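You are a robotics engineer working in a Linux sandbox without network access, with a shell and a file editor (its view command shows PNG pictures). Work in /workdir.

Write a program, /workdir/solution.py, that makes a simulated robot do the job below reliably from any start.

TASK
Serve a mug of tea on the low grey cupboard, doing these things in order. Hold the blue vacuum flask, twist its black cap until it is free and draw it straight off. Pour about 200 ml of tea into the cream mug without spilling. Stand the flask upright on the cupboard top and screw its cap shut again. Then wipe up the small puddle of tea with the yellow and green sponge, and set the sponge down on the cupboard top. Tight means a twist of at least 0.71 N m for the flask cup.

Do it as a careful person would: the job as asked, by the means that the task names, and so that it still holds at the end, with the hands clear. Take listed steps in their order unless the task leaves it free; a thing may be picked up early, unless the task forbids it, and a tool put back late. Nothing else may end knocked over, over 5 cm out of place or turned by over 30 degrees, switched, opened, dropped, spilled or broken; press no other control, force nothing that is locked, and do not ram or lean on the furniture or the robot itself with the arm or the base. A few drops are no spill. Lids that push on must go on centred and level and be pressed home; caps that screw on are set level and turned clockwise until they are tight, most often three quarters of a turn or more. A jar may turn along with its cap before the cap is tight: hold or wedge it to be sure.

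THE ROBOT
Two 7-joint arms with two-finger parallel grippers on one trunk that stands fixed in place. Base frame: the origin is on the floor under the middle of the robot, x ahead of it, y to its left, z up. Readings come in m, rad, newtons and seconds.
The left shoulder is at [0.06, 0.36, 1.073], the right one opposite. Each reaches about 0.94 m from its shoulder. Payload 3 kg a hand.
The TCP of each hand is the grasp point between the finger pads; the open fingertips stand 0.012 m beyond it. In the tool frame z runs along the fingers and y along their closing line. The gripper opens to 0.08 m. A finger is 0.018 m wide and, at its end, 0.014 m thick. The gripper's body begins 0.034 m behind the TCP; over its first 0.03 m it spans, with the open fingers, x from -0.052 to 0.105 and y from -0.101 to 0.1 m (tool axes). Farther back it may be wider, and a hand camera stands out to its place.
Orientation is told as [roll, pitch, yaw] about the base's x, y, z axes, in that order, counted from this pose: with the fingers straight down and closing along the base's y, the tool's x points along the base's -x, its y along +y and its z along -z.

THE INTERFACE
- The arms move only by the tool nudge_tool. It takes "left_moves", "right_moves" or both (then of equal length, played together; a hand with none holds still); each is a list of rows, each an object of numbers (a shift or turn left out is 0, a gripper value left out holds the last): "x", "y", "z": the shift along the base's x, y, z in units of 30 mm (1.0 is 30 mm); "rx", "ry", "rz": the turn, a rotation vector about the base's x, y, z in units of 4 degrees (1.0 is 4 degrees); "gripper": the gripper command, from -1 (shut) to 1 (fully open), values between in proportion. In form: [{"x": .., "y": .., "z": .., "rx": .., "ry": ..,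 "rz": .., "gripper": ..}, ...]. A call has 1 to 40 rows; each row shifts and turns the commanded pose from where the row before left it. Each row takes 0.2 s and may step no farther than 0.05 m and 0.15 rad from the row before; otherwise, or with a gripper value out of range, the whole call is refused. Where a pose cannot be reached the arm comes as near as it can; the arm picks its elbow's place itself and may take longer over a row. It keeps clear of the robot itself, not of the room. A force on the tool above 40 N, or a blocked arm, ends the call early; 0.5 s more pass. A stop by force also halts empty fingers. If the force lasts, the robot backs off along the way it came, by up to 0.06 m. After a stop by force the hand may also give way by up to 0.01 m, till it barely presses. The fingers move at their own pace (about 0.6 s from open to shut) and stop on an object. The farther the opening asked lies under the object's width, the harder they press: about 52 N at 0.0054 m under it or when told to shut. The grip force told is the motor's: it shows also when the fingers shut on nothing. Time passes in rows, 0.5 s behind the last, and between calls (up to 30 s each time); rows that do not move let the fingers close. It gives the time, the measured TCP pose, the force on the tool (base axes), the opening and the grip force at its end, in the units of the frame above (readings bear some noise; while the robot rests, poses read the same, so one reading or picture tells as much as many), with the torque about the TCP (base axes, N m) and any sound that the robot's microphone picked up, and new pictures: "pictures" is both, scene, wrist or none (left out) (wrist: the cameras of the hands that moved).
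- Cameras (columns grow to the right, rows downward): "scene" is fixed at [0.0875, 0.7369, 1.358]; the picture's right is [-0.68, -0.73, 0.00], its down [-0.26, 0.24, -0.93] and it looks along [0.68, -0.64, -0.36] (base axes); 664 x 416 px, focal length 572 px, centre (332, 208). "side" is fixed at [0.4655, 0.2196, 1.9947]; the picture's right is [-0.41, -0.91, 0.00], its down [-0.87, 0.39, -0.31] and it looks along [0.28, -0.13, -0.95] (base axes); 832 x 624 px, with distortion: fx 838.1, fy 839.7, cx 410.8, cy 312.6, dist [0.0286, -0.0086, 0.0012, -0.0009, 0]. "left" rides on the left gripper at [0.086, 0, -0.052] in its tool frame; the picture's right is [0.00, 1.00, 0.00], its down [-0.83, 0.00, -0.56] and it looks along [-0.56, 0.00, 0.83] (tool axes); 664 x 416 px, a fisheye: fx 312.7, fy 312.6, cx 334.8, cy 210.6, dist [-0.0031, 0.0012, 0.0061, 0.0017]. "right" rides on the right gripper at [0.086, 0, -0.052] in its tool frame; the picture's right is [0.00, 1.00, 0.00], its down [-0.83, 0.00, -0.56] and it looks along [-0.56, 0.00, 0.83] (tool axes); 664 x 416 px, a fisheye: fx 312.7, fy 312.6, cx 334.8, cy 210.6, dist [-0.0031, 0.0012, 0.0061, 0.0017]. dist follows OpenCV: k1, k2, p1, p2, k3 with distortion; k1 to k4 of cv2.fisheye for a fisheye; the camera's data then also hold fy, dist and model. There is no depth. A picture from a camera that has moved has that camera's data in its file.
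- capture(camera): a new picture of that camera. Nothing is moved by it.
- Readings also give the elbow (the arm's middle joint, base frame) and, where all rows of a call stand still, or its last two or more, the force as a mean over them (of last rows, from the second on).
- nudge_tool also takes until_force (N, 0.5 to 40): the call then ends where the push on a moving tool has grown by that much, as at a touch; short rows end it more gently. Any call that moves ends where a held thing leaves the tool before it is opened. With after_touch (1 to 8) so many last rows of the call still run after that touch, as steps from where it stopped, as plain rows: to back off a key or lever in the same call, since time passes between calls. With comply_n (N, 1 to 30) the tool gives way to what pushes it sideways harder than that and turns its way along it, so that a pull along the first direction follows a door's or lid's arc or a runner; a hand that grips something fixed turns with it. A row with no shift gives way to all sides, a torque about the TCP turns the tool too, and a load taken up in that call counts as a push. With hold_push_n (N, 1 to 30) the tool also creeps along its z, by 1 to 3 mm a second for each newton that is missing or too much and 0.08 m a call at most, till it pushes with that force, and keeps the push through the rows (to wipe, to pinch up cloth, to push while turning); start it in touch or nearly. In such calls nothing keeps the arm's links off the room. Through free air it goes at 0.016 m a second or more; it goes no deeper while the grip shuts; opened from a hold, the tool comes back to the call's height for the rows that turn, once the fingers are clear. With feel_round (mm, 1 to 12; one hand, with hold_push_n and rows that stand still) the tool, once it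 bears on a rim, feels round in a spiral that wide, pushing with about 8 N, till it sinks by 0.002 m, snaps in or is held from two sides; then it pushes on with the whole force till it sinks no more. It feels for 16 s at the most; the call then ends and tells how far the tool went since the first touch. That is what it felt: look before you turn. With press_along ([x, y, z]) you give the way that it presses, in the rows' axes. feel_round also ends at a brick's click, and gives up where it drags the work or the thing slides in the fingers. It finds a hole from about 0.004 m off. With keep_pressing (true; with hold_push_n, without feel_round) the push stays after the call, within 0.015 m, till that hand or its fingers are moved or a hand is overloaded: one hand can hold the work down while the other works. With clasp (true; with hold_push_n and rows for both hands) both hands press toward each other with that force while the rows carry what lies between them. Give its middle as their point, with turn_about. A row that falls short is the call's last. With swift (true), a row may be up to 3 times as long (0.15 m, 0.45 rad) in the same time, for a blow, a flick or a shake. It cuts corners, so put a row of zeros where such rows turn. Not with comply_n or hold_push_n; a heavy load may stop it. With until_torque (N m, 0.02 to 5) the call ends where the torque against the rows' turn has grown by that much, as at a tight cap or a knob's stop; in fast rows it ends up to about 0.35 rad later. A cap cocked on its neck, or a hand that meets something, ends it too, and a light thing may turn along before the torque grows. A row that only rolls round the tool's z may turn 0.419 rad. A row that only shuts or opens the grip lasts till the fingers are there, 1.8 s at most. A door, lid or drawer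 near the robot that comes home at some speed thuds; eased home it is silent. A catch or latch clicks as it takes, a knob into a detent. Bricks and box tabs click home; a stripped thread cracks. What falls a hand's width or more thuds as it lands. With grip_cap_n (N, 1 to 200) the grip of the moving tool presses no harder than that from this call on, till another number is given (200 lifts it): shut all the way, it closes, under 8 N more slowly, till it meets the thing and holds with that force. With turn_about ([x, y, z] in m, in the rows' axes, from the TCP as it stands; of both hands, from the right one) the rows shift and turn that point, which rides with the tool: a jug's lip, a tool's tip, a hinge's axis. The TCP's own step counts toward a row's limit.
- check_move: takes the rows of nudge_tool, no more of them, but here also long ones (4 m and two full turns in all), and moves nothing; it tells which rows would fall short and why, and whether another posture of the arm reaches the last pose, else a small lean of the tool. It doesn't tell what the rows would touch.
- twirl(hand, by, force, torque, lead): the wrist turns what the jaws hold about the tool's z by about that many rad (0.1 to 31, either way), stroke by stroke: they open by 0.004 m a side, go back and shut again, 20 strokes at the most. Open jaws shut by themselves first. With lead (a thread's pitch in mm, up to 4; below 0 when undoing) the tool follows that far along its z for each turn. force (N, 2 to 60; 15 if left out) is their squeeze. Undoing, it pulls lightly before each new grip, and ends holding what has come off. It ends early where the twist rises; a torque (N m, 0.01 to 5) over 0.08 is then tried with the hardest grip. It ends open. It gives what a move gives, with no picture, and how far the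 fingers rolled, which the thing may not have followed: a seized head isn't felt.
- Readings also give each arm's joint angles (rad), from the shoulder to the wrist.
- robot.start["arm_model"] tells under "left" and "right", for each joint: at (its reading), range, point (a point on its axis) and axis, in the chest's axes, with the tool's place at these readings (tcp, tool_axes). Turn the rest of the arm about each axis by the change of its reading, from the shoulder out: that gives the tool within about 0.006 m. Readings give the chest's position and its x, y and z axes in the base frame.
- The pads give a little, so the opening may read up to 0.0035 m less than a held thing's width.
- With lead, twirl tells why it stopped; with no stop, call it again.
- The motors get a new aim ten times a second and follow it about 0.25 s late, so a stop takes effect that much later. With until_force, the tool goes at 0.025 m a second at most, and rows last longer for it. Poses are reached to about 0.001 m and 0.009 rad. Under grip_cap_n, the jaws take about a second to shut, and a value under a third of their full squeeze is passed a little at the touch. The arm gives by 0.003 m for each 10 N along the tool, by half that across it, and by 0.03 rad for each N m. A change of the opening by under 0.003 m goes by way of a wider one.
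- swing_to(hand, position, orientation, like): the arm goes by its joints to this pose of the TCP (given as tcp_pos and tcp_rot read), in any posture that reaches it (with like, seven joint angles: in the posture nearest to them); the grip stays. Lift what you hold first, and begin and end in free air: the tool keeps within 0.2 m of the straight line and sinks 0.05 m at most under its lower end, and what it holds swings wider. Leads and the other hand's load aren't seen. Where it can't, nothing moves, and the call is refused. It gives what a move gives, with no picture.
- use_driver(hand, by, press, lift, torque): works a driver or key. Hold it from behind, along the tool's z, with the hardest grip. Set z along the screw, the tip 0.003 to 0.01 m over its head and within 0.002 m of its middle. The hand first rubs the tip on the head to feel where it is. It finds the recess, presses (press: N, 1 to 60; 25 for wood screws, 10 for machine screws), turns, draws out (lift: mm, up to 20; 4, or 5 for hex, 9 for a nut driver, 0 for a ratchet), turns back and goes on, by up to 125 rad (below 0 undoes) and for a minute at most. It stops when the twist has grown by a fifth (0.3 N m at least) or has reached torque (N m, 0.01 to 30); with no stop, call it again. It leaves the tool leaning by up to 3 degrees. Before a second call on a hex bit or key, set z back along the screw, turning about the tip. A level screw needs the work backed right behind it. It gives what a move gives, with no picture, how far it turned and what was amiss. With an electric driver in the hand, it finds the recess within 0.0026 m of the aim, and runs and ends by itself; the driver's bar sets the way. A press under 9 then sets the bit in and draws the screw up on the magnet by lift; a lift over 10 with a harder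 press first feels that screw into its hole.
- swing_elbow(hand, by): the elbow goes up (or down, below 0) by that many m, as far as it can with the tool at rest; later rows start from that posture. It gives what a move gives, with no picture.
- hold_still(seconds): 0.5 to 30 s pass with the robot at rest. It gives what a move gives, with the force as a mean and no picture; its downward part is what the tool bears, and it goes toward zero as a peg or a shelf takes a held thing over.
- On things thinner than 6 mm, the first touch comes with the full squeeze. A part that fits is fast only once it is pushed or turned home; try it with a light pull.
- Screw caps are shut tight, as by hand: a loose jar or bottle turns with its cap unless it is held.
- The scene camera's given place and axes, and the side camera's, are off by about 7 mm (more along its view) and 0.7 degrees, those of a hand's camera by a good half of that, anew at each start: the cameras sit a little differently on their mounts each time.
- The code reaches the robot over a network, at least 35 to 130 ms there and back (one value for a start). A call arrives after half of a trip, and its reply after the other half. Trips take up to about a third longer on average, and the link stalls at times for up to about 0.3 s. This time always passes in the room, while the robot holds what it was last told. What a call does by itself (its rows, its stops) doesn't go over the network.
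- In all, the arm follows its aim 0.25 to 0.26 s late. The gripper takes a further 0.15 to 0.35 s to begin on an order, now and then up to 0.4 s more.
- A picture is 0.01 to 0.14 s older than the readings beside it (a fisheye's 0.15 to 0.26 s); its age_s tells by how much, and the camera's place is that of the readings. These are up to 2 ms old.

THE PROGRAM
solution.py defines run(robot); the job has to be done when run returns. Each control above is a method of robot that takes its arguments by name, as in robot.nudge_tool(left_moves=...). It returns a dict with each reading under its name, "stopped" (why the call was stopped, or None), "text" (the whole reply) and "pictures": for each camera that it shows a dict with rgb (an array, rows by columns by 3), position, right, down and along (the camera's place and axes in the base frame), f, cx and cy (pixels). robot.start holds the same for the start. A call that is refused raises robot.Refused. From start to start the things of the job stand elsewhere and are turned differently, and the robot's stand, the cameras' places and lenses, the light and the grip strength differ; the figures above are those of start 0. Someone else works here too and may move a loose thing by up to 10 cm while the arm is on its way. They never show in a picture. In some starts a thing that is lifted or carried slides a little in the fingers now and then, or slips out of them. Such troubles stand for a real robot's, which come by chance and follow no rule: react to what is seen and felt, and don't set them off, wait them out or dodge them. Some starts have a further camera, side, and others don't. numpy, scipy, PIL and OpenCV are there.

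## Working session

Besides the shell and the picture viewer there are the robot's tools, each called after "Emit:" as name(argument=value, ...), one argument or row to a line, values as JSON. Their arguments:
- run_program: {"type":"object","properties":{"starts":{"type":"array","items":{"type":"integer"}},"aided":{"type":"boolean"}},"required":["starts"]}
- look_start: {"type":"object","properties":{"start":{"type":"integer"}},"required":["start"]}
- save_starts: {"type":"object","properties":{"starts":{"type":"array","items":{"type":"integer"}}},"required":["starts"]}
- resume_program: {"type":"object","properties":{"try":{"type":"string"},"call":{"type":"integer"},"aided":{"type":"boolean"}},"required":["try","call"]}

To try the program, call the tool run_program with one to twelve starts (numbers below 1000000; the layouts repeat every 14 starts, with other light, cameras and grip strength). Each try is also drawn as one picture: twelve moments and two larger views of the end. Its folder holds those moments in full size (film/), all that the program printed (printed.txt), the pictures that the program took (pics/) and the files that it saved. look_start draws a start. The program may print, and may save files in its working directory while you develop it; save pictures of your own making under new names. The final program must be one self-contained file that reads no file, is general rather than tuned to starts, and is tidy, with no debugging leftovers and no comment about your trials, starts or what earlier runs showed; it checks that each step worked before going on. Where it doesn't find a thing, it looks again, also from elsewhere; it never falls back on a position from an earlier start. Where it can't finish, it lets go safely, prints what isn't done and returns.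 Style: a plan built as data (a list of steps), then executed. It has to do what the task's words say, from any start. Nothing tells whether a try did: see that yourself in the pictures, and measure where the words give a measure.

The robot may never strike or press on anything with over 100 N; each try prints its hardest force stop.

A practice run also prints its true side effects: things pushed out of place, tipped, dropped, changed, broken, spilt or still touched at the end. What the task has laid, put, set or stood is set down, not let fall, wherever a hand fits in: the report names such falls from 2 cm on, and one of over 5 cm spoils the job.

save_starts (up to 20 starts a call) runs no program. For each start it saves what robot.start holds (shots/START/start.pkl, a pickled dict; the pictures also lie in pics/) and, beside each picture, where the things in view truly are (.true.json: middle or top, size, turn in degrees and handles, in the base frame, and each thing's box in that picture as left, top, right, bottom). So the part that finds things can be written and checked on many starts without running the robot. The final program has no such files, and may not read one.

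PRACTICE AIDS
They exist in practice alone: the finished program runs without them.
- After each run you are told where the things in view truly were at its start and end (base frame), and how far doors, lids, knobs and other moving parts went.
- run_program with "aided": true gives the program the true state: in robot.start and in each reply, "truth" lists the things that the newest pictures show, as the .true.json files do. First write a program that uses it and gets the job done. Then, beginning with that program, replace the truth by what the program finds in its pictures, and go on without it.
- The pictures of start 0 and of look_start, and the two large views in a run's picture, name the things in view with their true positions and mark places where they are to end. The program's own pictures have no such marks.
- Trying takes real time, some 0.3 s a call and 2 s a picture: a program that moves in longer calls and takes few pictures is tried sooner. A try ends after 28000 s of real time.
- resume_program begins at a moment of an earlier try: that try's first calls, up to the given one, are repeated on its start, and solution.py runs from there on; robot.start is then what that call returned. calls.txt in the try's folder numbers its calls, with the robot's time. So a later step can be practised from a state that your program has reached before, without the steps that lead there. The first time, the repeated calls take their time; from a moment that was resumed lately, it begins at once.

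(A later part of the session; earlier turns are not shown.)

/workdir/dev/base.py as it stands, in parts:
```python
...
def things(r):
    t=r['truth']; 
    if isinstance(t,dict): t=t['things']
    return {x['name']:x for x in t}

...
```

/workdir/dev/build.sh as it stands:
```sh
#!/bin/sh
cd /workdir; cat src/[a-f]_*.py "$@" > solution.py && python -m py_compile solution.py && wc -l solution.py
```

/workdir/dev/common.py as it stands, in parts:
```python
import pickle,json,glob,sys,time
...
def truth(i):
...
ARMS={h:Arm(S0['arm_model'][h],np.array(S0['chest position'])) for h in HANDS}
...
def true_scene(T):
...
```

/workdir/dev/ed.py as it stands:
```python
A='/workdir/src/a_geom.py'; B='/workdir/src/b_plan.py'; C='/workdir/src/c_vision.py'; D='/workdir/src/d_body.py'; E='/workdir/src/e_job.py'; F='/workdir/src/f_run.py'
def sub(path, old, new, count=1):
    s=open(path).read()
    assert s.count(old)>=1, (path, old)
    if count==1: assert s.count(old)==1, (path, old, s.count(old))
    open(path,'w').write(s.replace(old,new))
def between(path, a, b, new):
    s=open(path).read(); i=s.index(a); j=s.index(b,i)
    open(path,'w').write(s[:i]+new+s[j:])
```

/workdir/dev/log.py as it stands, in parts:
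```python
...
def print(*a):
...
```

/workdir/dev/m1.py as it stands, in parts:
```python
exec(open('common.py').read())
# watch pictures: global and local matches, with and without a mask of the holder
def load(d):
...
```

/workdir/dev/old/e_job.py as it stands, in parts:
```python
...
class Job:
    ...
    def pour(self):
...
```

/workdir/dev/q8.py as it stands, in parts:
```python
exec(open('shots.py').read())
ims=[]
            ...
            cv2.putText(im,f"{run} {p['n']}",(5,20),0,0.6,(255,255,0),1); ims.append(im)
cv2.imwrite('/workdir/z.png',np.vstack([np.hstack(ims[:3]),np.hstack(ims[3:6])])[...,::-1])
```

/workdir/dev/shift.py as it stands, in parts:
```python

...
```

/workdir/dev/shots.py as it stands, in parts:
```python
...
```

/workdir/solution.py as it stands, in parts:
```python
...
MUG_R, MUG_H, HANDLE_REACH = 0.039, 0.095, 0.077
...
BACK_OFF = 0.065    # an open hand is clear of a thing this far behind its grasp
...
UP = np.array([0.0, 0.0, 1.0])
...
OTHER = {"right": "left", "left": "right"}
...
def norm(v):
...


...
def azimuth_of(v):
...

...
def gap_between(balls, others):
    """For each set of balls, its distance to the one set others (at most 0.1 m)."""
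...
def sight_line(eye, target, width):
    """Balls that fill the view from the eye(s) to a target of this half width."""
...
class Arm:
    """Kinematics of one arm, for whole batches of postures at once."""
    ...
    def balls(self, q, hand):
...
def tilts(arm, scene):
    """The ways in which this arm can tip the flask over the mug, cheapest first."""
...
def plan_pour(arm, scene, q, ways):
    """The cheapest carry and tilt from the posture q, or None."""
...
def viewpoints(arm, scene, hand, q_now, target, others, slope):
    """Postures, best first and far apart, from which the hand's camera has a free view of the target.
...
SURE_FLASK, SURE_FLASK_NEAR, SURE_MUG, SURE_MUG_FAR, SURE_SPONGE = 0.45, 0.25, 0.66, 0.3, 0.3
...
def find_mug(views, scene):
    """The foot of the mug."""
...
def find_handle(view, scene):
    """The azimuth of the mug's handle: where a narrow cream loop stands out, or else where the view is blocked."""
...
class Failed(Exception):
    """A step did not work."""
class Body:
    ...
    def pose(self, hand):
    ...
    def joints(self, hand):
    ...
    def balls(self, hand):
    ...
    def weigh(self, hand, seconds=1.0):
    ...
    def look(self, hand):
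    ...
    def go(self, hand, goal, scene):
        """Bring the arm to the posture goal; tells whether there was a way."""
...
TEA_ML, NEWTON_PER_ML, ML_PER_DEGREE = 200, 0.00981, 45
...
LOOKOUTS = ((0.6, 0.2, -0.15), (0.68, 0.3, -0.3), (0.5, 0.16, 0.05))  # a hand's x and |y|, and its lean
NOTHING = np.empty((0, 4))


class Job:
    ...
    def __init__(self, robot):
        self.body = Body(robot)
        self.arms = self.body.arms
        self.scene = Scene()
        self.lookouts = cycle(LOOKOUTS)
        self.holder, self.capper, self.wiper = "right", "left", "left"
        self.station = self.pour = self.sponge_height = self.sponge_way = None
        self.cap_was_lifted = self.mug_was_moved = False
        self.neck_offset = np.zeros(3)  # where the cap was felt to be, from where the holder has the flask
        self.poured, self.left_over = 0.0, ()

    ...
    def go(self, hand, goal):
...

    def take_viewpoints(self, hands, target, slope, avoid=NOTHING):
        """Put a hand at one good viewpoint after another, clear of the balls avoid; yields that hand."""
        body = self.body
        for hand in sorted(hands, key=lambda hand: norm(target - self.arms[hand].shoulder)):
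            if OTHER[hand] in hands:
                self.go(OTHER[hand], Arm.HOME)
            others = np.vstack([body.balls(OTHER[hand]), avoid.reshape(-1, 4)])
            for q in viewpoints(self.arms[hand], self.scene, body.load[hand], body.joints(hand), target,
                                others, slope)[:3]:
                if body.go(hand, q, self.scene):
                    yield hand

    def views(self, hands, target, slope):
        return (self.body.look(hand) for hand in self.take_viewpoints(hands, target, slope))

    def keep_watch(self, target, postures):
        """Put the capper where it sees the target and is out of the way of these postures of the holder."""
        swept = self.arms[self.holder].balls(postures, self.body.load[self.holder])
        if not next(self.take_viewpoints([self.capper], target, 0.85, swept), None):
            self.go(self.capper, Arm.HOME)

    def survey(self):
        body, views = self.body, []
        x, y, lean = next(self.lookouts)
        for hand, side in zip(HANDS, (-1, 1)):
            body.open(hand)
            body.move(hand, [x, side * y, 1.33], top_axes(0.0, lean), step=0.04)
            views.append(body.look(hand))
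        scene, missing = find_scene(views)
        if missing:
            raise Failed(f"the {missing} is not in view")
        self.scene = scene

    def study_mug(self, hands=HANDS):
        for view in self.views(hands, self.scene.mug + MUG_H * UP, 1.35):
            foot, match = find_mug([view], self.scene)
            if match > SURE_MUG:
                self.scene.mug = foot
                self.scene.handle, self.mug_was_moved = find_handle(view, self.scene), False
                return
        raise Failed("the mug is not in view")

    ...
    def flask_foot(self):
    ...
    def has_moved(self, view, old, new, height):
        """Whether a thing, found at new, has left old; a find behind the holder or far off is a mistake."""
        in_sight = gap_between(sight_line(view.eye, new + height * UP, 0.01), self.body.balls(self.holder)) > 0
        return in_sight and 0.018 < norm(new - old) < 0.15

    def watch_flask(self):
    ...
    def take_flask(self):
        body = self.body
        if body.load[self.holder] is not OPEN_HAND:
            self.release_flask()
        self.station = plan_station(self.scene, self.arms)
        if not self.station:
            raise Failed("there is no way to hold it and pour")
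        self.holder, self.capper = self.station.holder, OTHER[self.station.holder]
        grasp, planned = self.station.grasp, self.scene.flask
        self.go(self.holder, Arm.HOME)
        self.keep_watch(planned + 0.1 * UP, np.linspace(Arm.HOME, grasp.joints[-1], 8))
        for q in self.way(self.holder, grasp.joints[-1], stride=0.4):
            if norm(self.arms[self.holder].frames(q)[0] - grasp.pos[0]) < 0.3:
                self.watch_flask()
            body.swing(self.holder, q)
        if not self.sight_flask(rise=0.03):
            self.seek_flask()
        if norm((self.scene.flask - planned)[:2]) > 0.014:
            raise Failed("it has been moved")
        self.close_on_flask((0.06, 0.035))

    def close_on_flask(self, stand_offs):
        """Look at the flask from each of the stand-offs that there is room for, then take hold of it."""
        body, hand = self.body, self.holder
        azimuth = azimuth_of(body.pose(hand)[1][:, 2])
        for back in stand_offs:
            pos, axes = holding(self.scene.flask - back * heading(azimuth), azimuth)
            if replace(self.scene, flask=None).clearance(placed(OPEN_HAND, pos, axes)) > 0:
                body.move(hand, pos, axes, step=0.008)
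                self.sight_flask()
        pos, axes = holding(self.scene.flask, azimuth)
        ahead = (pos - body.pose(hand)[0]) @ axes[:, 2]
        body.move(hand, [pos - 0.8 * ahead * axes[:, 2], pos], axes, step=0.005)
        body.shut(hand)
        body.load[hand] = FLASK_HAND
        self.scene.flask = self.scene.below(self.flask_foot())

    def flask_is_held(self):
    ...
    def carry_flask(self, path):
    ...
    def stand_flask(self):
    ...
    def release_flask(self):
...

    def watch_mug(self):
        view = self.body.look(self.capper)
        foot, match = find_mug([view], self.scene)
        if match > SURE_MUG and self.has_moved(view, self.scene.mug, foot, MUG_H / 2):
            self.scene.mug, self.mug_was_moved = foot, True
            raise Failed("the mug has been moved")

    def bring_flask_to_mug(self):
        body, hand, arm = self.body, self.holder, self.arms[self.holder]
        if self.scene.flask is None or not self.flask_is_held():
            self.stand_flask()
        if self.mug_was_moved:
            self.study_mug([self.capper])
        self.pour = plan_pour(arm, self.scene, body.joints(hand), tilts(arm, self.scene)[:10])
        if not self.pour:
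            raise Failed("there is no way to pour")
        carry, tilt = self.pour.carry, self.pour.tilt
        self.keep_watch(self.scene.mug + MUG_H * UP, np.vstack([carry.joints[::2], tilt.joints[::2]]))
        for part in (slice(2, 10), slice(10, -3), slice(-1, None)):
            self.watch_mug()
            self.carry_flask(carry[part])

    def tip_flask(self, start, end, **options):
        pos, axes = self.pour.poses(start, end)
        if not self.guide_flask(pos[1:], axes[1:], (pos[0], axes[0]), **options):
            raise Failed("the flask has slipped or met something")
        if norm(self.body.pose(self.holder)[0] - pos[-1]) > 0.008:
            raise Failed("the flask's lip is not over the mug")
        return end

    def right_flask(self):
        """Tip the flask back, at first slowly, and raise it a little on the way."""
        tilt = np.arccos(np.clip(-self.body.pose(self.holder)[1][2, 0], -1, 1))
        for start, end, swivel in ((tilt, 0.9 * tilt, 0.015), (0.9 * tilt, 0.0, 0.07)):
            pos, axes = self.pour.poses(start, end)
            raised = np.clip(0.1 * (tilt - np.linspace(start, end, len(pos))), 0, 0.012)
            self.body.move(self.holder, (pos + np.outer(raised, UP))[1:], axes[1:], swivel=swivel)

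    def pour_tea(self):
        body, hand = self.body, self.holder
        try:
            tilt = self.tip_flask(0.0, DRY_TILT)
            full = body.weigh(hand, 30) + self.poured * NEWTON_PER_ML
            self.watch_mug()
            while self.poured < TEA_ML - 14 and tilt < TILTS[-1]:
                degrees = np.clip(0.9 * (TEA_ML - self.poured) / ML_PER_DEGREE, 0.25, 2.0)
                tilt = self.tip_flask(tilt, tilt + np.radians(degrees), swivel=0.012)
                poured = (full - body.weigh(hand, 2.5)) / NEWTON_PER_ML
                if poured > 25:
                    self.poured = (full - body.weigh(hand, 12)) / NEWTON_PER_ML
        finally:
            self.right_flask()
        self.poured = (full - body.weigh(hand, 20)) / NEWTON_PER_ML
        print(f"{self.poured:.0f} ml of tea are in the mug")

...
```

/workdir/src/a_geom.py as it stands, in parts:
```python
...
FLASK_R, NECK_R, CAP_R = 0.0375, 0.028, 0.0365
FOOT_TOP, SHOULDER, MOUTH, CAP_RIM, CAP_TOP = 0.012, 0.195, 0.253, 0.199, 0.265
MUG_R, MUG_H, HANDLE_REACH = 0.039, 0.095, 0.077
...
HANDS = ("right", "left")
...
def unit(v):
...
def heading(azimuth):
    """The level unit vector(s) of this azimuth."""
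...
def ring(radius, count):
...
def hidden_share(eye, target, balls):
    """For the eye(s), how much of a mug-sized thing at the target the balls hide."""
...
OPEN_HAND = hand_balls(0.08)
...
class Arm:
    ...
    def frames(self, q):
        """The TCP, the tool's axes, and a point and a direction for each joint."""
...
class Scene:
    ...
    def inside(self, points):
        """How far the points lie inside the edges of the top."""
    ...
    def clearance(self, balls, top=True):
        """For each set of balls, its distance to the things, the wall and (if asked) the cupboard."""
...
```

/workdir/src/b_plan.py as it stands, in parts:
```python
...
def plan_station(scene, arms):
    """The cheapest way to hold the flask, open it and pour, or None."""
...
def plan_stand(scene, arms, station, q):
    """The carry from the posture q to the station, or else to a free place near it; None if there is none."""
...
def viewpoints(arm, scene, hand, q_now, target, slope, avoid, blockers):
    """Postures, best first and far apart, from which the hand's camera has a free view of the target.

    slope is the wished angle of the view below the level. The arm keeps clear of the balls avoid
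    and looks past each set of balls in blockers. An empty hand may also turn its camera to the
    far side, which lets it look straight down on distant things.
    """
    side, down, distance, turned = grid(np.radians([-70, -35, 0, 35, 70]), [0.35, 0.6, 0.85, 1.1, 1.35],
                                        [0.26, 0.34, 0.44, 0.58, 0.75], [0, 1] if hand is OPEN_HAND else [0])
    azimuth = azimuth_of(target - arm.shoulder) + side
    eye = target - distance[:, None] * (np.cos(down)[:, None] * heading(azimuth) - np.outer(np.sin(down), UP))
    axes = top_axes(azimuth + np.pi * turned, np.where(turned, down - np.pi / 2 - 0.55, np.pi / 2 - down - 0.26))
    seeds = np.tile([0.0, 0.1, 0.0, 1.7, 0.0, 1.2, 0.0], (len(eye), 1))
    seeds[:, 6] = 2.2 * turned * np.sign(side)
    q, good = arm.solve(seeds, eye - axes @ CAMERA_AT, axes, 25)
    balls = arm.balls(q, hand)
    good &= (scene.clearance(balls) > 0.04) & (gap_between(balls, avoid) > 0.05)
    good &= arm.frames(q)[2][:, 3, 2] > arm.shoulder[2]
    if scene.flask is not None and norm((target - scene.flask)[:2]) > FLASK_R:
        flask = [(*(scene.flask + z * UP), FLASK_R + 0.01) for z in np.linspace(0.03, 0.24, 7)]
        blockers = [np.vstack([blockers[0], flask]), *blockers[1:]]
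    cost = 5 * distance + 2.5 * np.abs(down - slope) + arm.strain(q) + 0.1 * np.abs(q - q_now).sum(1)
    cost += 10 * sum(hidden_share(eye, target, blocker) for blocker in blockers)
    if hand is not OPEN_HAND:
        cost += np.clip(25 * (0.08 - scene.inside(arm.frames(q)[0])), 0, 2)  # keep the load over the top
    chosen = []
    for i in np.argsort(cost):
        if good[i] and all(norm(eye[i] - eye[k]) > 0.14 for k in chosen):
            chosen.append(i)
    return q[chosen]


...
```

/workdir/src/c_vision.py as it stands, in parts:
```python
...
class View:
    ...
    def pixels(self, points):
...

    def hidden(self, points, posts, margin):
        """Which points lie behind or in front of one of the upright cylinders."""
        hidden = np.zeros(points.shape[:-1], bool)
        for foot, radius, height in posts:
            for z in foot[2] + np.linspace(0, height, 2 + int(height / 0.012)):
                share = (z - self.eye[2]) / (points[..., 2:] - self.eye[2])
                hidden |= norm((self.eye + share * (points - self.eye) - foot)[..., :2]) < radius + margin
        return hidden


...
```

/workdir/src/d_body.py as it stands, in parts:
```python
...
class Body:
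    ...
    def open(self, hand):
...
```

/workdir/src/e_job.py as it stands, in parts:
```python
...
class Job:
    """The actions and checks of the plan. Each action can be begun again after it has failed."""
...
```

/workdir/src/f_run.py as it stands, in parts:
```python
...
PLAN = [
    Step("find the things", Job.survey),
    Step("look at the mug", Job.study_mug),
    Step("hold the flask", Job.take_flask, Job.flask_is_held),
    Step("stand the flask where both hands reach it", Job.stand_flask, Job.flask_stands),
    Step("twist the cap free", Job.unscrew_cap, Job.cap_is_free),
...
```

```bash
cd /workdir/dev; cat > e1.py <<'EOF'
from ed import *
between(E,"    def take_viewpoints(","    def views(",'''    def take_viewpoints(self, hands, target, slope, passing=(), pauses=()):
        """Put a hand at one good viewpoint after another; yields that hand.

        It keeps clear of the postures that the other arm will be passing, and sees past that arm at its pauses.
        """
        body = self.body
        for hand in sorted(hands, key=lambda hand: norm(target - self.arms[hand].shoulder)):
            other = OTHER[hand]
            if other in hands:
                self.go(other, Arm.HOME)
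            avoid, blockers = (self.arms[other].balls(np.array([body.joints(other), *postures]), body.load[other])
                               for postures in (passing, pauses))
            for q in viewpoints(self.arms[hand], self.scene, body.load[hand], body.joints(hand), target, slope,
                                avoid, blockers)[:3]:
                if body.go(hand, q, self.scene):
                    yield hand

''')
between(E,"    def keep_watch(","    def survey(","")
sub(E,'''NOTHING = np.empty((0, 4))
''','''MOVED = 0.018                   # a thing that is found this far from its place has been moved
''')
sub(E,"self.cap_was_lifted = self.mug_was_moved = False","self.cap_was_lifted = self.mug_is_lost = self.mug_was_sought = False")
sub(E,'''                self.scene.handle, self.mug_was_moved = find_handle(view, self.scene), False
''','''                self.scene.handle = find_handle(view, self.scene)
''')
sub(E,'''        in_sight = gap_between(sight_line(view.eye, new + height * UP, 0.01), self.body.balls(self.holder)) > 0
        return in_sight and 0.018 < norm(new - old) < 0.15
''','''        in_sight = hidden_share(view.eye, new + height * UP, self.body.balls(self.holder)) < 0.5
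        return in_sight and MOVED < norm(new - old) < 0.15
''')
sub(E,'''        self.keep_watch(planned + 0.1 * UP, np.linspace(Arm.HOME, grasp.joints[-1], 8))
''','''        passing = np.linspace(Arm.HOME, grasp.joints[-1], 8)
        if not next(self.take_viewpoints([self.capper], planned + 0.1 * UP, 0.85, passing, passing[-3::2]), None):
            self.go(self.capper, Arm.HOME)
''')
sub(E,'''        azimuth = azimuth_of(body.pose(hand)[1][:, 2])
        for back in stand_offs:
''','''        azimuth = azimuth_of(body.pose(hand)[1][:, 2])
        if norm(self.flask_foot() - self.scene.flask) > BACK_OFF + 0.05:
            raise Failed("the hand is not at the flask")
        for back in stand_offs:
''')
between(E,"    def watch_mug(","    def tip_flask(",'''    def watch_mug(self):
        """Tells whether the mug shows in its place, and fails if it shows elsewhere."""
        view = self.body.look(self.capper)
        foot, match = find_mug([view], self.scene)
        if match > SURE_MUG and self.has_moved(view, self.scene.mug, foot, MUG_H / 2):
            self.scene.mug, self.mug_is_lost = foot, True
            raise Failed("the mug has been moved")
        return norm(foot - self.scene.mug) < MOVED

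    def confirm_mug(self, passing, pauses=()):
        """Look from one viewpoint after another until the mug shows in its place."""
        for _ in self.take_viewpoints([self.capper], self.scene.mug + MUG_H / 2 * UP, 0.85, passing, pauses):
            if self.watch_mug():
                return
        self.go(self.capper, Arm.HOME)
        if not self.mug_was_sought:
            self.mug_is_lost = True
            raise Failed("the mug does not show in its place")

    def seek_mug(self):
        """Find the mug anew with the capper, or else with the holder, which lets go of the flask for it."""
        try:
            self.study_mug([self.capper])
        except Failed:
            self.go(self.capper, Arm.HOME)
            self.release_flask()
            before_flask = self.body.joints(self.holder)
            try:
                self.study_mug([self.holder])
            finally:
                self.go(self.holder, before_flask)
                self.close_on_flask((0.06, 0.035))
        self.mug_is_lost, self.mug_was_sought = False, True

    def bring_flask_to_mug(self):
        body, hand, arm = self.body, self.holder, self.arms[self.holder]
        if self.scene.flask is None or not self.flask_is_held():
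            self.stand_flask()
        if self.mug_is_lost:
            self.seek_mug()
        self.pour = plan_pour(arm, self.scene, body.joints(hand), tilts(arm, self.scene)[:10])
        if not self.pour:
            raise Failed("there is no way to pour")
        carry, tilt = self.pour.carry, self.pour.tilt
        self.confirm_mug([*carry.joints[::2], *tilt.joints[::2]], [carry.joints[9], carry.joints[-4], tilt.joints[6]])
        self.carry_flask(carry[2:10])
        for part in (slice(10, -3), slice(-1, None)):
            self.watch_mug()
            self.carry_flask(carry[part])

''')
sub(E,'''            full = body.weigh(hand, 30) + self.poured * NEWTON_PER_ML
            self.watch_mug()
''','''            full = body.weigh(hand, 30) + self.poured * NEWTON_PER_ML
            if not self.watch_mug():
                self.confirm_mug(self.pour.tilt.joints[::2])
''')
EOF
python e1.py && cd .. && dev/build.sh dev/log.py dev/shift.py && grep -n "NOTHING\|sight_line\|keep_watch\|mug_was_moved" src/*.py; awk 'length>120' src/*.py; python -m pyflakes solution.py 2>&1 | head
```

```text
1932 solution.py
python3.13: No module named pyflakes
```

Emit:
run_program(
  starts=[238,243,255,256,263],
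  aided=true,
)

```text
start 238: the program ran to its end; ended at 628 s after 276 calls; force stops 0; side effects: none; picture: runs/024_start238/film.png
truly, at the start (base frame, m): vacuum flask middle [0.82, -0.085, 0.926], turned 119.0 degrees; mug middle [0.688, -0.036, 0.847], turned 110.0 degrees; low cupboard top top [0.845, 0.05, 0.8], turned -90.0 degrees; sponge middle [0.827, 0.352, 0.816]; flask cup middle [0.82, -0.085, 1.032], turned 119.0 degrees
truly, at the end (base frame, m): vacuum flask middle [0.773, -0.245, 0.926], turned 132.0 degrees; mug middle [0.688, -0.036, 0.847], turned 110.0 degrees; low cupboard top top [0.845, 0.05, 0.8], turned -90.0 degrees; sponge middle [0.814, 0.269, 0.816]; flask cup middle [0.773, -0.245, 1.032], turned 38.0 degrees
truly, parts that move: left low cupboard door turns from 0 (shut) to 108 (open) degrees: 0 at the start, 0 to 0 on the way, 0 at the end
could not hold the flask: it has been moved
could not bring the flask to the mug: the mug has been moved
208 ml of tea are in the mug
could not take the sponge: it has been moved
done
END calls 276 sim 628s real 1590s

start 243: the program ran to its end; ended at 638 s after 304 calls; force stops 0; side effects: none; picture: runs/024_start243/film.png
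truly, at the start (base frame, m): vacuum flask middle [0.821, -0.056, 0.926], turned -50.0 degrees; mug middle [0.702, -0.196, 0.847], turned 153.0 degrees; low cupboard top top [0.795, 0.0, 0.8], turned -90.0 degrees; sponge middle [0.919, 0.152, 0.816]; flask cup middle [0.821, -0.056, 1.032], turned -50.0 degrees
truly, at the end (base frame, m): vacuum flask middle [0.638, -0.064, 0.926], turned -71.0 degrees; mug middle [0.702, -0.196, 0.847], turned 153.0 degrees; low cupboard top top [0.795, 0.0, 0.8], turned -90.0 degrees; sponge middle [0.865, 0.127, 0.816]; flask cup middle [0.638, -0.064, 1.032], turned -71.0 degrees
truly, parts that move: left low cupboard door turns from 0 (shut) to 108 (open) degrees: 0 at the start, 0 to 0 on the way, 0 at the end
could not hold the flask: it has been moved
could not bring the flask to the mug: the mug has been moved
197 ml of tea are in the mug
could not take the sponge: it has been moved
done
END calls 304 sim 638s real 1576s

start 255: the program ran to its end; ended at 569 s after 257 calls; force stops 0; side effects: none; picture: runs/024_start255/film.png
truly, at the start (base frame, m): vacuum flask middle [0.722, -0.004, 0.926], turned 50.0 degrees; mug middle [0.957, -0.1, 0.847], turned -76.0 degrees; low cupboard top top [0.795, 0.1, 0.8], turned -90.0 degrees; sponge middle [0.876, 0.096, 0.816]; flask cup middle [0.722, -0.004, 1.032], turned 50.0 degrees
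truly, at the end (base frame, m): vacuum flask middle [0.637, -0.064, 0.926], turned 50.0 degrees; mug middle [0.957, -0.1, 0.847], turned -76.0 degrees; low cupboard top top [0.795, 0.1, 0.8], turned -90.0 degrees; sponge middle [0.822, 0.113, 0.816]; flask cup middle [0.637, -0.064, 1.032], turned 49.0 degrees
truly, parts that move: left low cupboard door turns from 0 (shut) to 108 (open) degrees: 0 at the start, 0 to 0 on the way, 0 at the end
could not hold the flask: it has been moved
could not bring the flask to the mug: the mug has been moved
186 ml of tea are in the mug
could not take the sponge: it has been moved
done
END calls 257 sim 568s real 1482s

start 256: the program ran to its end; ended at 569 s after 261 calls; force stops 0; side effects: none; picture: runs/024_start256/film.png
truly, at the start (base frame, m): vacuum flask middle [0.765, -0.106, 0.926], turned 29.0 degrees; mug middle [0.951, -0.126, 0.847], turned 67.0 degrees; low cupboard top top [0.845, 0.1, 0.8], turned -90.0 degrees; sponge middle [0.747, 0.425, 0.816]; flask cup middle [0.765, -0.106, 1.032], turned 28.0 degrees
truly, at the end (base frame, m): vacuum flask middle [0.689, 0.004, 0.926], turned 39.0 degrees; mug middle [0.951, -0.126, 0.847], turned 67.0 degrees; low cupboard top top [0.845, 0.1, 0.8], turned -90.0 degrees; sponge middle [0.737, 0.319, 0.816]
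truly, parts that move: left low cupboard door turns from 0 (shut) to 108 (open) degrees: 0 at the start, 0 to 0 on the way, 0 at the end
could not hold the flask: it has been moved
could not bring the flask to the mug: the mug has been moved
209 ml of tea are in the mug
could not take the sponge: it has been moved
done
END calls 261 sim 569s real 1550s

start 263: the program ran to its end; ended at 161 s after 90 calls; force stops 0; side effects: sponge was laid on the spill, not wiped over it; picture: runs/024_start263/film.png
truly, at the start (base frame, m): vacuum flask middle [0.73, -0.115, 0.926], turned -95.0 degrees; mug middle [0.836, -0.253, 0.847], turned -65.0 degrees; low cupboard top top [0.795, 0.05, 0.8], turned -90.0 degrees; sponge middle [0.664, 0.308, 0.816]; flask cup middle [0.73, -0.115, 1.032], turned -95.0 degrees
truly, at the end (base frame, m): vacuum flask middle [0.73, -0.116, 0.926], turned -96.0 degrees; mug middle [0.836, -0.253, 0.847], turned -65.0 degrees; low cupboard top top [0.795, 0.05, 0.8], turned -90.0 degrees; sponge middle [0.664, 0.308, 0.816]; flask cup middle [0.73, -0.116, 1.036], turned 4.0 degrees
could not hold the flask: it has been moved
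could not bring the flask to the mug: there is no way to pour
could not bring the flask to the mug: there is no way to pour
could not bring the flask to the mug: there is no way to pour
could not bring the flask to the mug: there is no way to pour
could not bring the flask to the mug: there is no way to pour
not done: bring the flask to the mug; pour the tea; stand the flask upright; set the cap on; screw the cap shut; let go of the cap; let go of the flask; look at the puddle; look for the sponge; take the sponge; wipe the puddle; set the sponge down; see that the sponge lies on the top; leave the top dry; draw the hands back
END calls 90 sim 161s real 307s
```

```bash
cd /workdir/runs; for d in 024_*; do s=${d#*start}; echo -n "$d L$((s%14)): "; awk '/== bring the flask/{p=1} /== stand the flask upright/{p=0} p&&/find_mug/{sub(/.*err/,""); printf "%s |",$0} p&&/^>>>/{printf " FAIL "}' $d/log.txt | tr -s ' '; echo; done; grep SHIFTED 024_start263/log.txt; grep plan_station 024_start263/log.txt
```

```text
024_start238 L0:  [ 143 -176 -3] 0.70 | [ 5 13 -3] 0.86 | FAIL [ 71 200 -3] 0.39 | [ 5 11 -3] 0.88 | [-27 -31 -3] 0.53 | [ 92 -68 -3] 0.65 | [ -1 120 -3] 0.39 | [-45 -7 -3] 0.62 | [ 2 3 -3] 0.99 | [ 2 3 -3] 1.02 | FAIL 
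024_start243 L5:  [-2 -2 -1] 0.67 | FAIL [-80 -1 -1] 0.40 | [-105 -155 -1] 0.44 | [-2 -1 -1] 0.33 | [-3 0 -1] 1.11 | [-65 -16 -1] 0.62 | [-86 221 -1] 0.40 | [-58 -8 -1] 0.57 | [ 2 1 -1] 0.93 | [ 2 1 -1] 0.85 | [ 2 1 -1] 0.86 | FAIL 
024_start255 L3:  [-2 2 -1] 0.91 | FAIL [-2 2 -1] 0.91 | [-3 3 -1] 0.87 | [-3 3 -1] 0.87 | [-109 127 -1] 0.36 | [-3 4 -1] 0.48 | FAIL 
024_start256 L4:  [0 2 0] 0.67 | FAIL [0 2 0] 0.80 | [1 3 0] 0.80 | [0 3 0] 0.77 | [ 57 -107 0] 0.46 | [3 2 0] 0.81 | FAIL 
024_start263 L11:  FAIL FAIL FAIL FAIL FAIL FAIL 
SHIFTED flask [ 0.727 -0.114  0.8  ] [ 0.648 -0.107  0.8  ]
SHIFTED mug [ 0.827 -0.234  0.798] [ 0.906 -0.244  0.798]
    plan_station right grasp az 90 spot [ 0.648 -0.107  0.8  ] az 90 cost 2.1 6.1s
    plan_station left grasp az -75 spot [ 0.735 -0.118  0.8  ] az -75 cost 2.5 3.8s
```

```bash
cd /workdir/dev; cat > p9.py <<'EOF'
exec(open('common.py').read())
rng=np.random.default_rng(1)
for i in range(14):
    tr=true_scene(truth(i))
    st=plan_station(tr,ARMS); arm=ARMS[st.holder]
    q=st.grasp.joints[0]
    p=plan_stand(tr,ARMS,st,q)
    if norm(tr.flask-st.spot)>0.016: q=p.joints[-1]
    tr=replace(tr,flask=st.spot); out=''
    for k in range(8):
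        new=tr.mug+0.09*heading(k*np.pi/4+0.3)
        if tr.inside(new)<0.05 or min(norm(new-o) for o in (tr.flask,tr.sponge,tr.puddle.mean(0)))<0.11: out+=' -'; continue
        s=replace(tr,mug=new)
        if s.clearance(arm.balls(q,OPEN_HAND)[None],top=False) is None: pass
        if replace(s,flask=None).clearance(arm.balls(q,OPEN_HAND))<0.005: out+=' x'; continue
        W=tilts(arm,s)
        out+=f" {len(W)}:{'ok' if plan_pour(arm,s,q,W[:10]) else 'ALL' if plan_pour(arm,s,q,W) else 'NO'}"
    print(i,st.holder[0],out,flush=True)
EOF
python p9.py
```

```text
0 l  8:ok 11:ok - - - - x 6:ok
1 r  8:ok 12:ok 12:ok 11:ok - - - -
2 r  - - 7:ok 9:ok 11:ok 10:ok 8:ok -
3 r  - - - 9:ok 9:ok 8:ok - -
4 r  - 3:ok 7:ok 8:ok 10:ok 9:ok 6:ok -
5 r  10:ok 10:ok 9:ok - - 10:ok 10:ok 13:ok
6 l  7:ok 9:ok 10:ok x - 7:ok 6:ok 5:ok
7 r  11:ok 9:ok 10:ok x 8:ok 10:ok 12:ok 13:ok
8 l  - - - - - - 6:ok 8:ok
9 l  5:ok - - - - 7:ok 6:ok 6:ok
10 r  9:ok 10:ok 8:ok 9:ok 11:ok 13:ok - 9:ok
11 l  0:NO 4:ok - - 5:ok - - 0:NO
12 r  6:ok 7:ok 7:ok - - 10:ok 9:ok 9:ok
13 r  9:ok 11:ok 11:ok 10:ok - - - -
```

```bash
cd /workdir/dev; cat > v1.py <<'EOF'
exec(open('shots.py').read())
P,sc=load(sys.argv[1]); ims=[]
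for p in P:
    if p['who'] in sys.argv[2:]:
        v=p['view']; im=p['pic']['rgb'].copy(); T=p['truth']['mug']; mug=np.r_[T['centre'][:2],0.8]-0.019*heading(np.radians(T['yaw']))
        f,m=find_mug([v],sc)
        for c,foot in (((0,255,0),mug),((255,0,0),f)):
            for px in v.pixels(foot+MUG_H*UP+ring(MUG_R,20)): cv2.circle(im,tuple(int(x) for x in px),1,c,-1)
        cv2.putText(im,f"{p['n']} {p['who']} {m:.2f} {norm(f-mug)*1000:.0f}",(5,20),0,0.6,(255,255,0),2); ims.append(im)
while len(ims)%3: ims.append(0*ims[0])
cv2.imwrite('/workdir/z.png',np.vstack([np.hstack(ims[k:k+3]) for k in range(0,len(ims),3)])[...,::-1])
EOF
python v1.py 024_start238 watch_mug study_mug '<genexpr>' views
```

```text
(no output)
```

View /workdir/z.png

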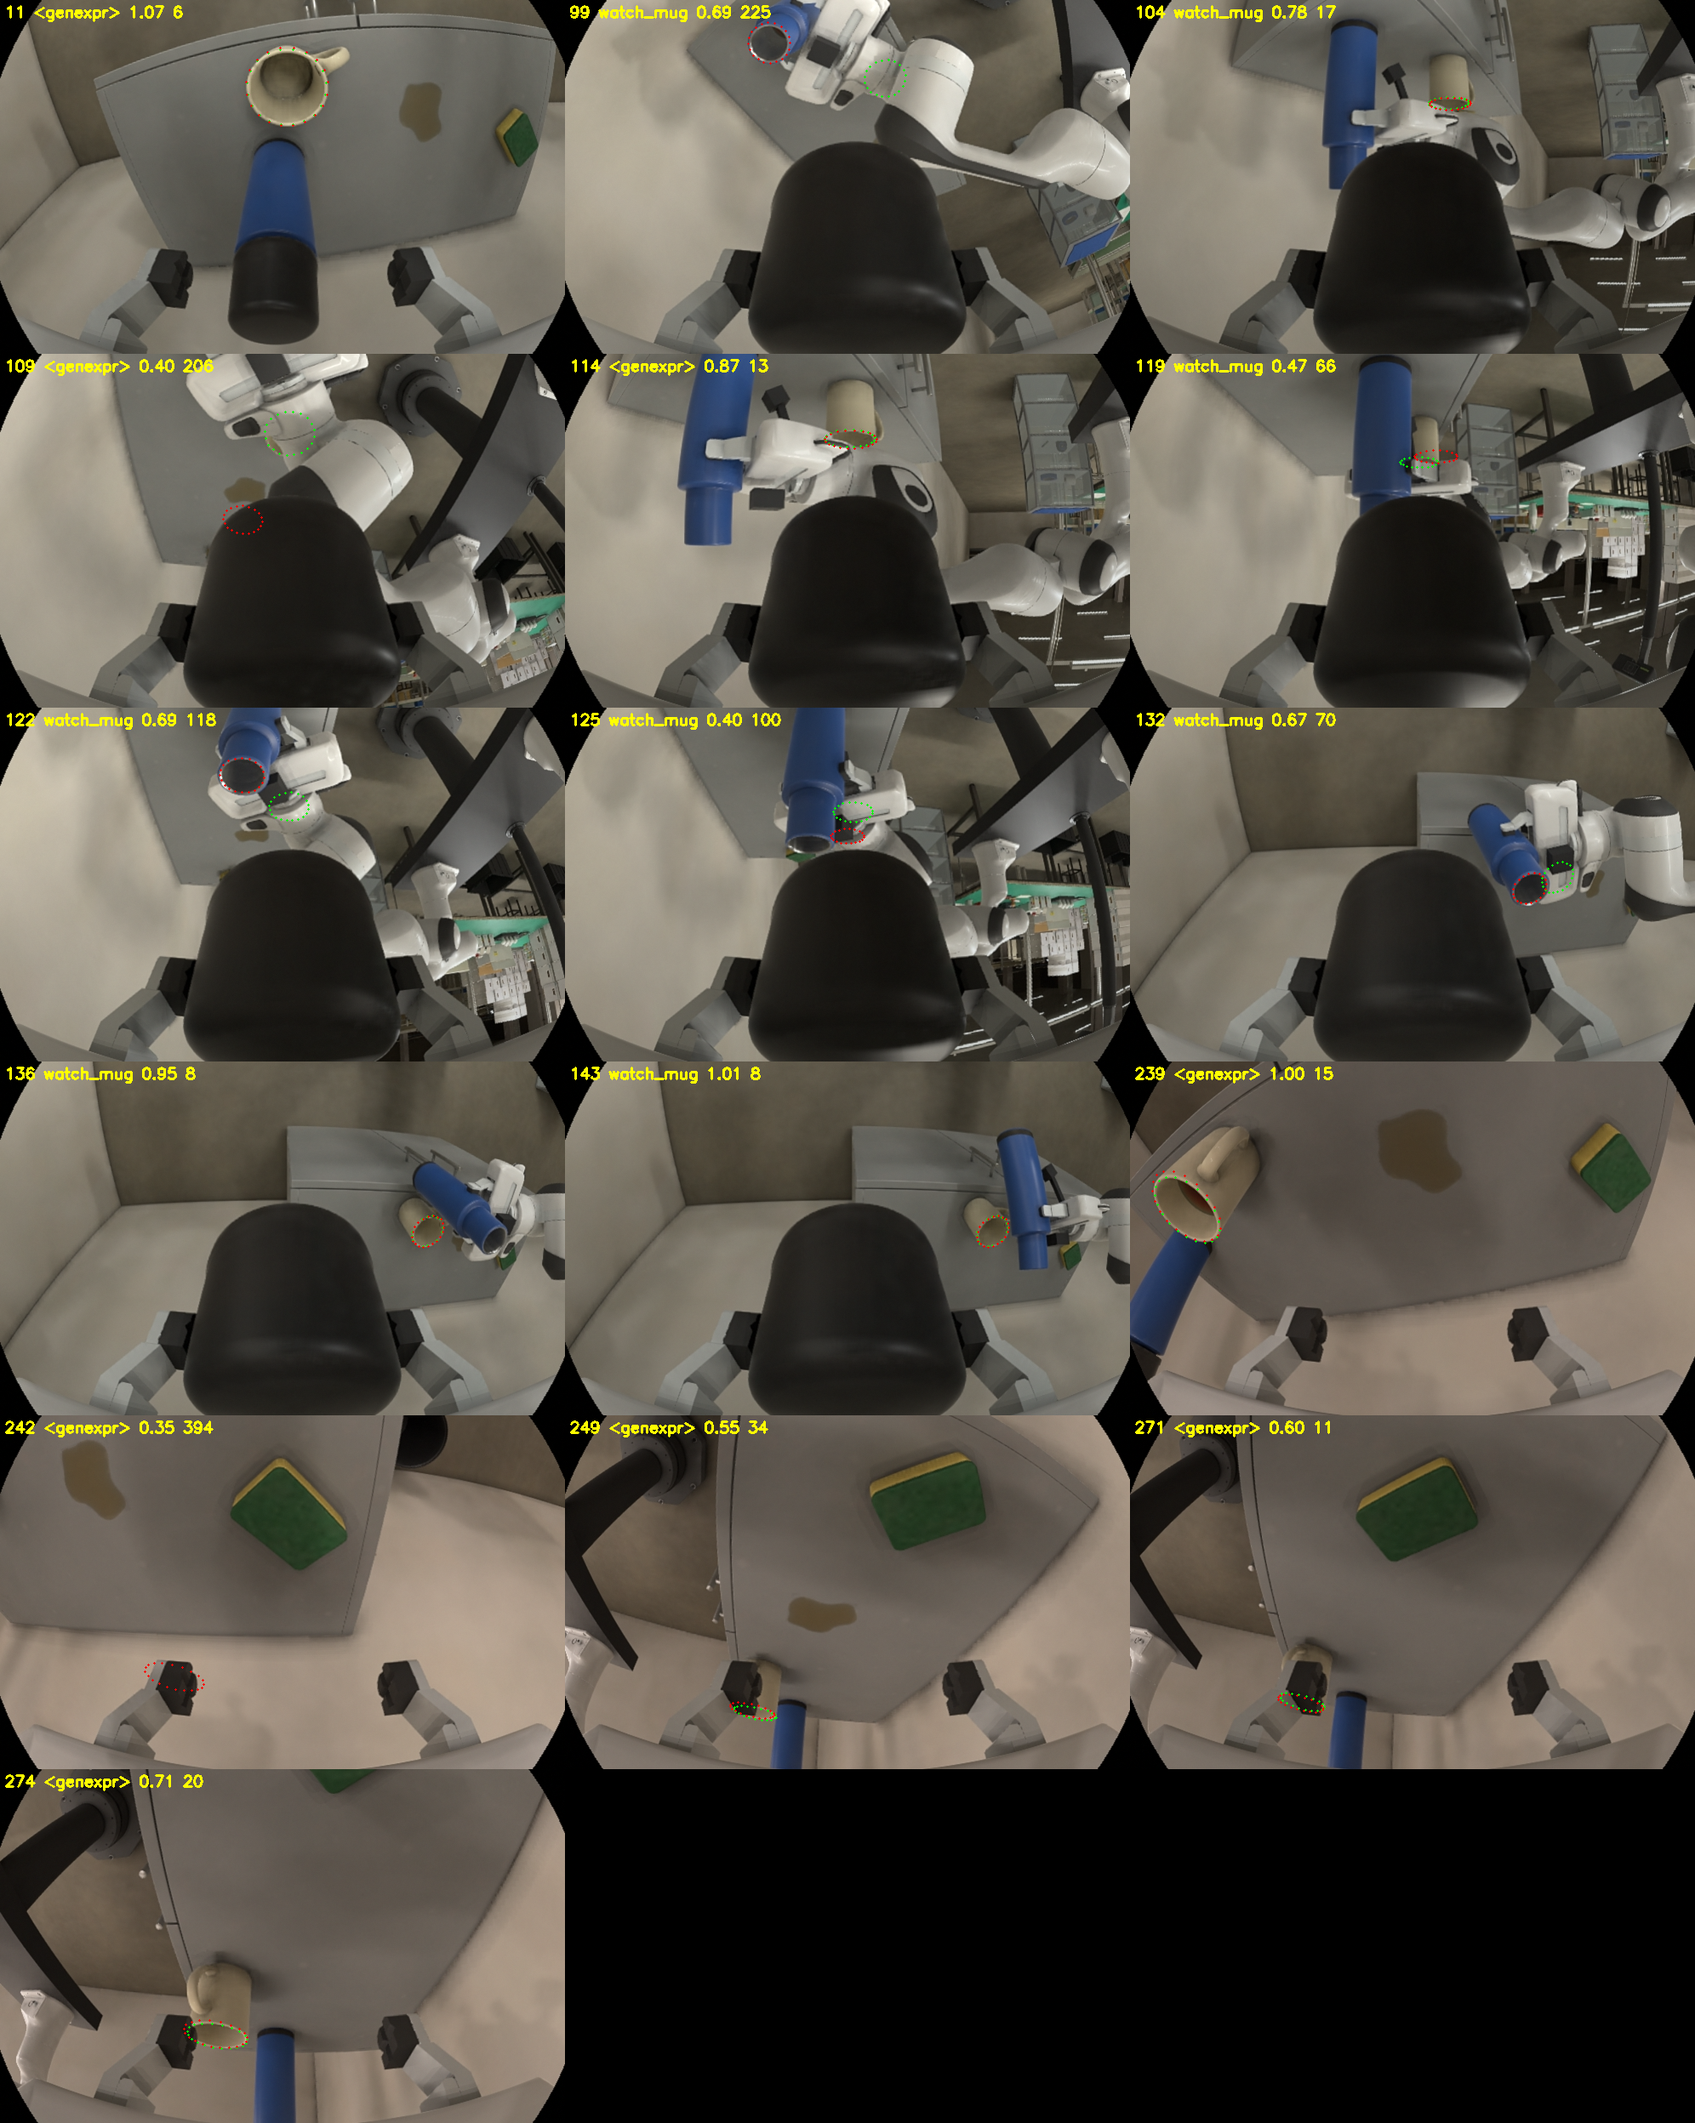

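```bash
cd /workdir/dev; cat > e2.py <<'EOF'
from ed import *
sub(C,'''    def hidden(self, points, posts, margin):
''','''    def apart(self, point, other):
        """How far the other point lies from the line of sight to the first."""
        return norm(np.cross(unit(point - self.eye), other - point))

    def hidden(self, points, posts, margin):
''')
sub(E,"MOVED = 0.018                   # a thing that is found this far from its place has been moved","MOVED = 0.016                   # a thing that shows this far from its place has been moved")
sub(E,'''        in_sight = hidden_share(view.eye, new + height * UP, self.body.balls(self.holder)) < 0.5
        return in_sight and MOVED < norm(new - old) < 0.15
''','''        in_sight = hidden_share(view.eye, new + height * UP, self.body.balls(self.holder)) < 0.3
        return in_sight and view.apart(old, new) > MOVED and norm(new - old) < 0.15
''')
sub(E,"        return norm(foot - self.scene.mug) < MOVED\n","        return view.apart(self.scene.mug, foot) < MOVED\n")
sub(E,'''            foot, match = find_mug([view], self.scene)
            if match > SURE_MUG:
''','''            foot, match = find_mug([view], self.scene)
            is_flask_mouth = view.apart(foot + MUG_H * UP, self.scene.flask + MOUTH * UP) < NECK_R / 2
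            if match > SURE_MUG and not is_flask_mouth:
''')
sub(E,'''        if not self.pour:
            raise Failed("there is no way to pour")
''','''        if not self.pour:
            self.mug_is_lost = True
            raise Failed("there is no way to pour")
''')
sub(B,'''    good &= arm.frames(q)[2][:, 3, 2] > arm.shoulder[2]
''','''    good &= (arm.frames(q)[2][:, 3, 2] > arm.shoulder[2]) & (down > slope - 0.8)
''')
sub(B,'''    cost += 10 * sum(hidden_share(eye, target, blocker) for blocker in blockers)
''','''    hidden = [hidden_share(eye, target, blocker) for blocker in blockers]
    cost += 12 * hidden[0] + 8 * sum(hidden)
''')
sub(B,'''    and looks past each set of balls in blockers. An empty hand may also turn its camera to the
    far side, which lets it look straight down on distant things.
''','''    and looks past each set of balls in blockers, above all the first. An empty hand may also turn
    its camera to the far side, which lets it look straight down on distant things.
''')
EOF
python e2.py && python p8.py 3 1 0 1 2 3 4 5 6 7 8 9 10 11 12 13 | cut -c1-150
```

```text
0 l [ 0.71 -0.26]  | all d0.44 s0.35 in-0.12 0.2 0.8 0.0 0.0 | first d0.44 s0.35 in-0.12 0.2 0.8 0.0 0.0 | last d0.44 s0.85 in-0.06 1.0 1.0 0.0 0.0 0.
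1 r [ 0.64 -0.08]  | all d0.44 s0.60 in0.17 0.0 0.0 0.0 0.0 | first d0.44 s0.60 in0.17 0.0 0.0 0.0 0.0 | last d0.44 s0.60 in0.17 0.0 0.0 0.0 0.0 0.7s
2 r [ 0.65 -0.1 ]  | all d0.34 s0.60 in0.16 0.0 0.0 0.0 0.0 | first d0.34 s0.60 in0.16 0.0 0.0 0.0 0.0 | last d0.34 s0.60 in0.16 0.0 0.0 0.0 0.0 0.7s
3 r [ 0.65 -0.1 ]  | all d0.44 s0.35 in0.19 0.0 0.0 0.2 0.0 | first d0.58 s0.85 in0.09 0.0 0.0 1.0 1.0 | last d0.44 s0.35 in0.19 0.0 0.0 0.2 0.0 0.7s
4 r [0.7 0. ]  | all d0.44 s0.60 in0.18 0.0 0.0 0.2 0.1 | first d0.44 s0.60 in0.18 0.0 0.0 0.2 0.1 | last d0.44 s0.35 in0.16 0.0 0.0 0.2 0.0 0.7s
5 r [ 0.65 -0.08]  | all d0.44 s0.85 in0.08 0.5 0.0 0.0 0.0 | first d0.44 s0.85 in0.08 0.5 0.0 0.0 0.0 | last d0.44 s0.85 in0.08 0.5 0.0 0.0 0.0 0.7s
6 l [ 0.63 -0.13]  | all d0.34 s0.85 in0.09 0.0 0.0 0.0 0.0 | first d0.34 s0.85 in0.09 0.0 0.0 0.0 0.0 | last d0.34 s0.85 in0.09 0.0 0.0 0.0 0.0 0.7s
7 r [ 0.64 -0.07]  | all d0.44 s0.35 in0.10 0.0 0.0 0.0 0.0 | first d0.44 s0.35 in0.10 0.0 0.0 0.0 0.0 | last d0.44 s0.85 in0.13 0.1 0.0 0.0 0.0 0.7s
8 l [ 0.75 -0.07]  | all d0.34 s0.85 in0.01 0.0 0.0 0.0 0.0 | first d0.34 s0.85 in0.01 0.0 0.0 0.0 0.0 | last d0.34 s0.85 in0.01 0.0 0.0 0.0 0.0 0.7s
9 l [ 0.72 -0.  ]  | all d0.44 s1.10 in0.07 0.0 0.0 0.0 0.0 | first d0.44 s1.10 in0.07 0.0 0.0 0.0 0.0 | last d0.44 s1.10 in0.07 0.0 0.0 0.0 0.0 0.7s
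10 r [ 0.64 -0.05]  | all d0.44 s0.85 in0.17 0.0 0.0 0.0 0.0 | first d0.44 s0.85 in0.17 0.0 0.0 0.0 0.0 | last d0.44 s0.85 in0.17 0.0 0.0 0.0 0.0 0.7s
11 l [ 0.73 -0.12]  | all d0.44 s0.85 in-0.08 0.0 0.0 0.0 0.0 | first d0.44 s1.10 in0.09 0.0 0.0 0.9 0.9 | last d0.44 s0.85 in-0.08 0.0 0.0 0.0 0.0 0.
12 r [ 0.66 -0.03]  | all d0.44 s0.85 in0.10 0.0 0.0 0.0 0.0 | first d0.44 s0.85 in0.10 0.0 0.0 0.0 0.0 | last d0.44 s0.85 in0.10 0.0 0.0 0.0 0.0 0.7s
13 r [ 0.65 -0.11]  | all d0.44 s0.35 in0.15 0.0 0.0 0.4 0.0 | first d0.44 s0.60 in0.17 0.0 0.0 0.4 0.1 | last d0.44 s0.35 in0.15 0.0 0.0 0.4 0.0 0.6s
```

```bash
cd /workdir/dev; cat > force.py <<'EOF'

# ---- harness: the capper's study of the mug finds nothing, so that the holder has to look
_study=Job.study_mug
def _blind(self,hands=HANDS):
    if list(hands)==[self.capper]: raise Failed('harness')
    _study(self,hands)
Job.study_mug=_blind
_step=next(s for s in PLAN if s.what=='bring the flask to the mug'); _act=_step.action
def _a(job):
    job.mug_is_lost=not job.mug_was_sought; _act(job)
_step.action=_a
EOF
cd ..; dev/build.sh dev/log.py dev/force.py
```

```text
1935 solution.py
```

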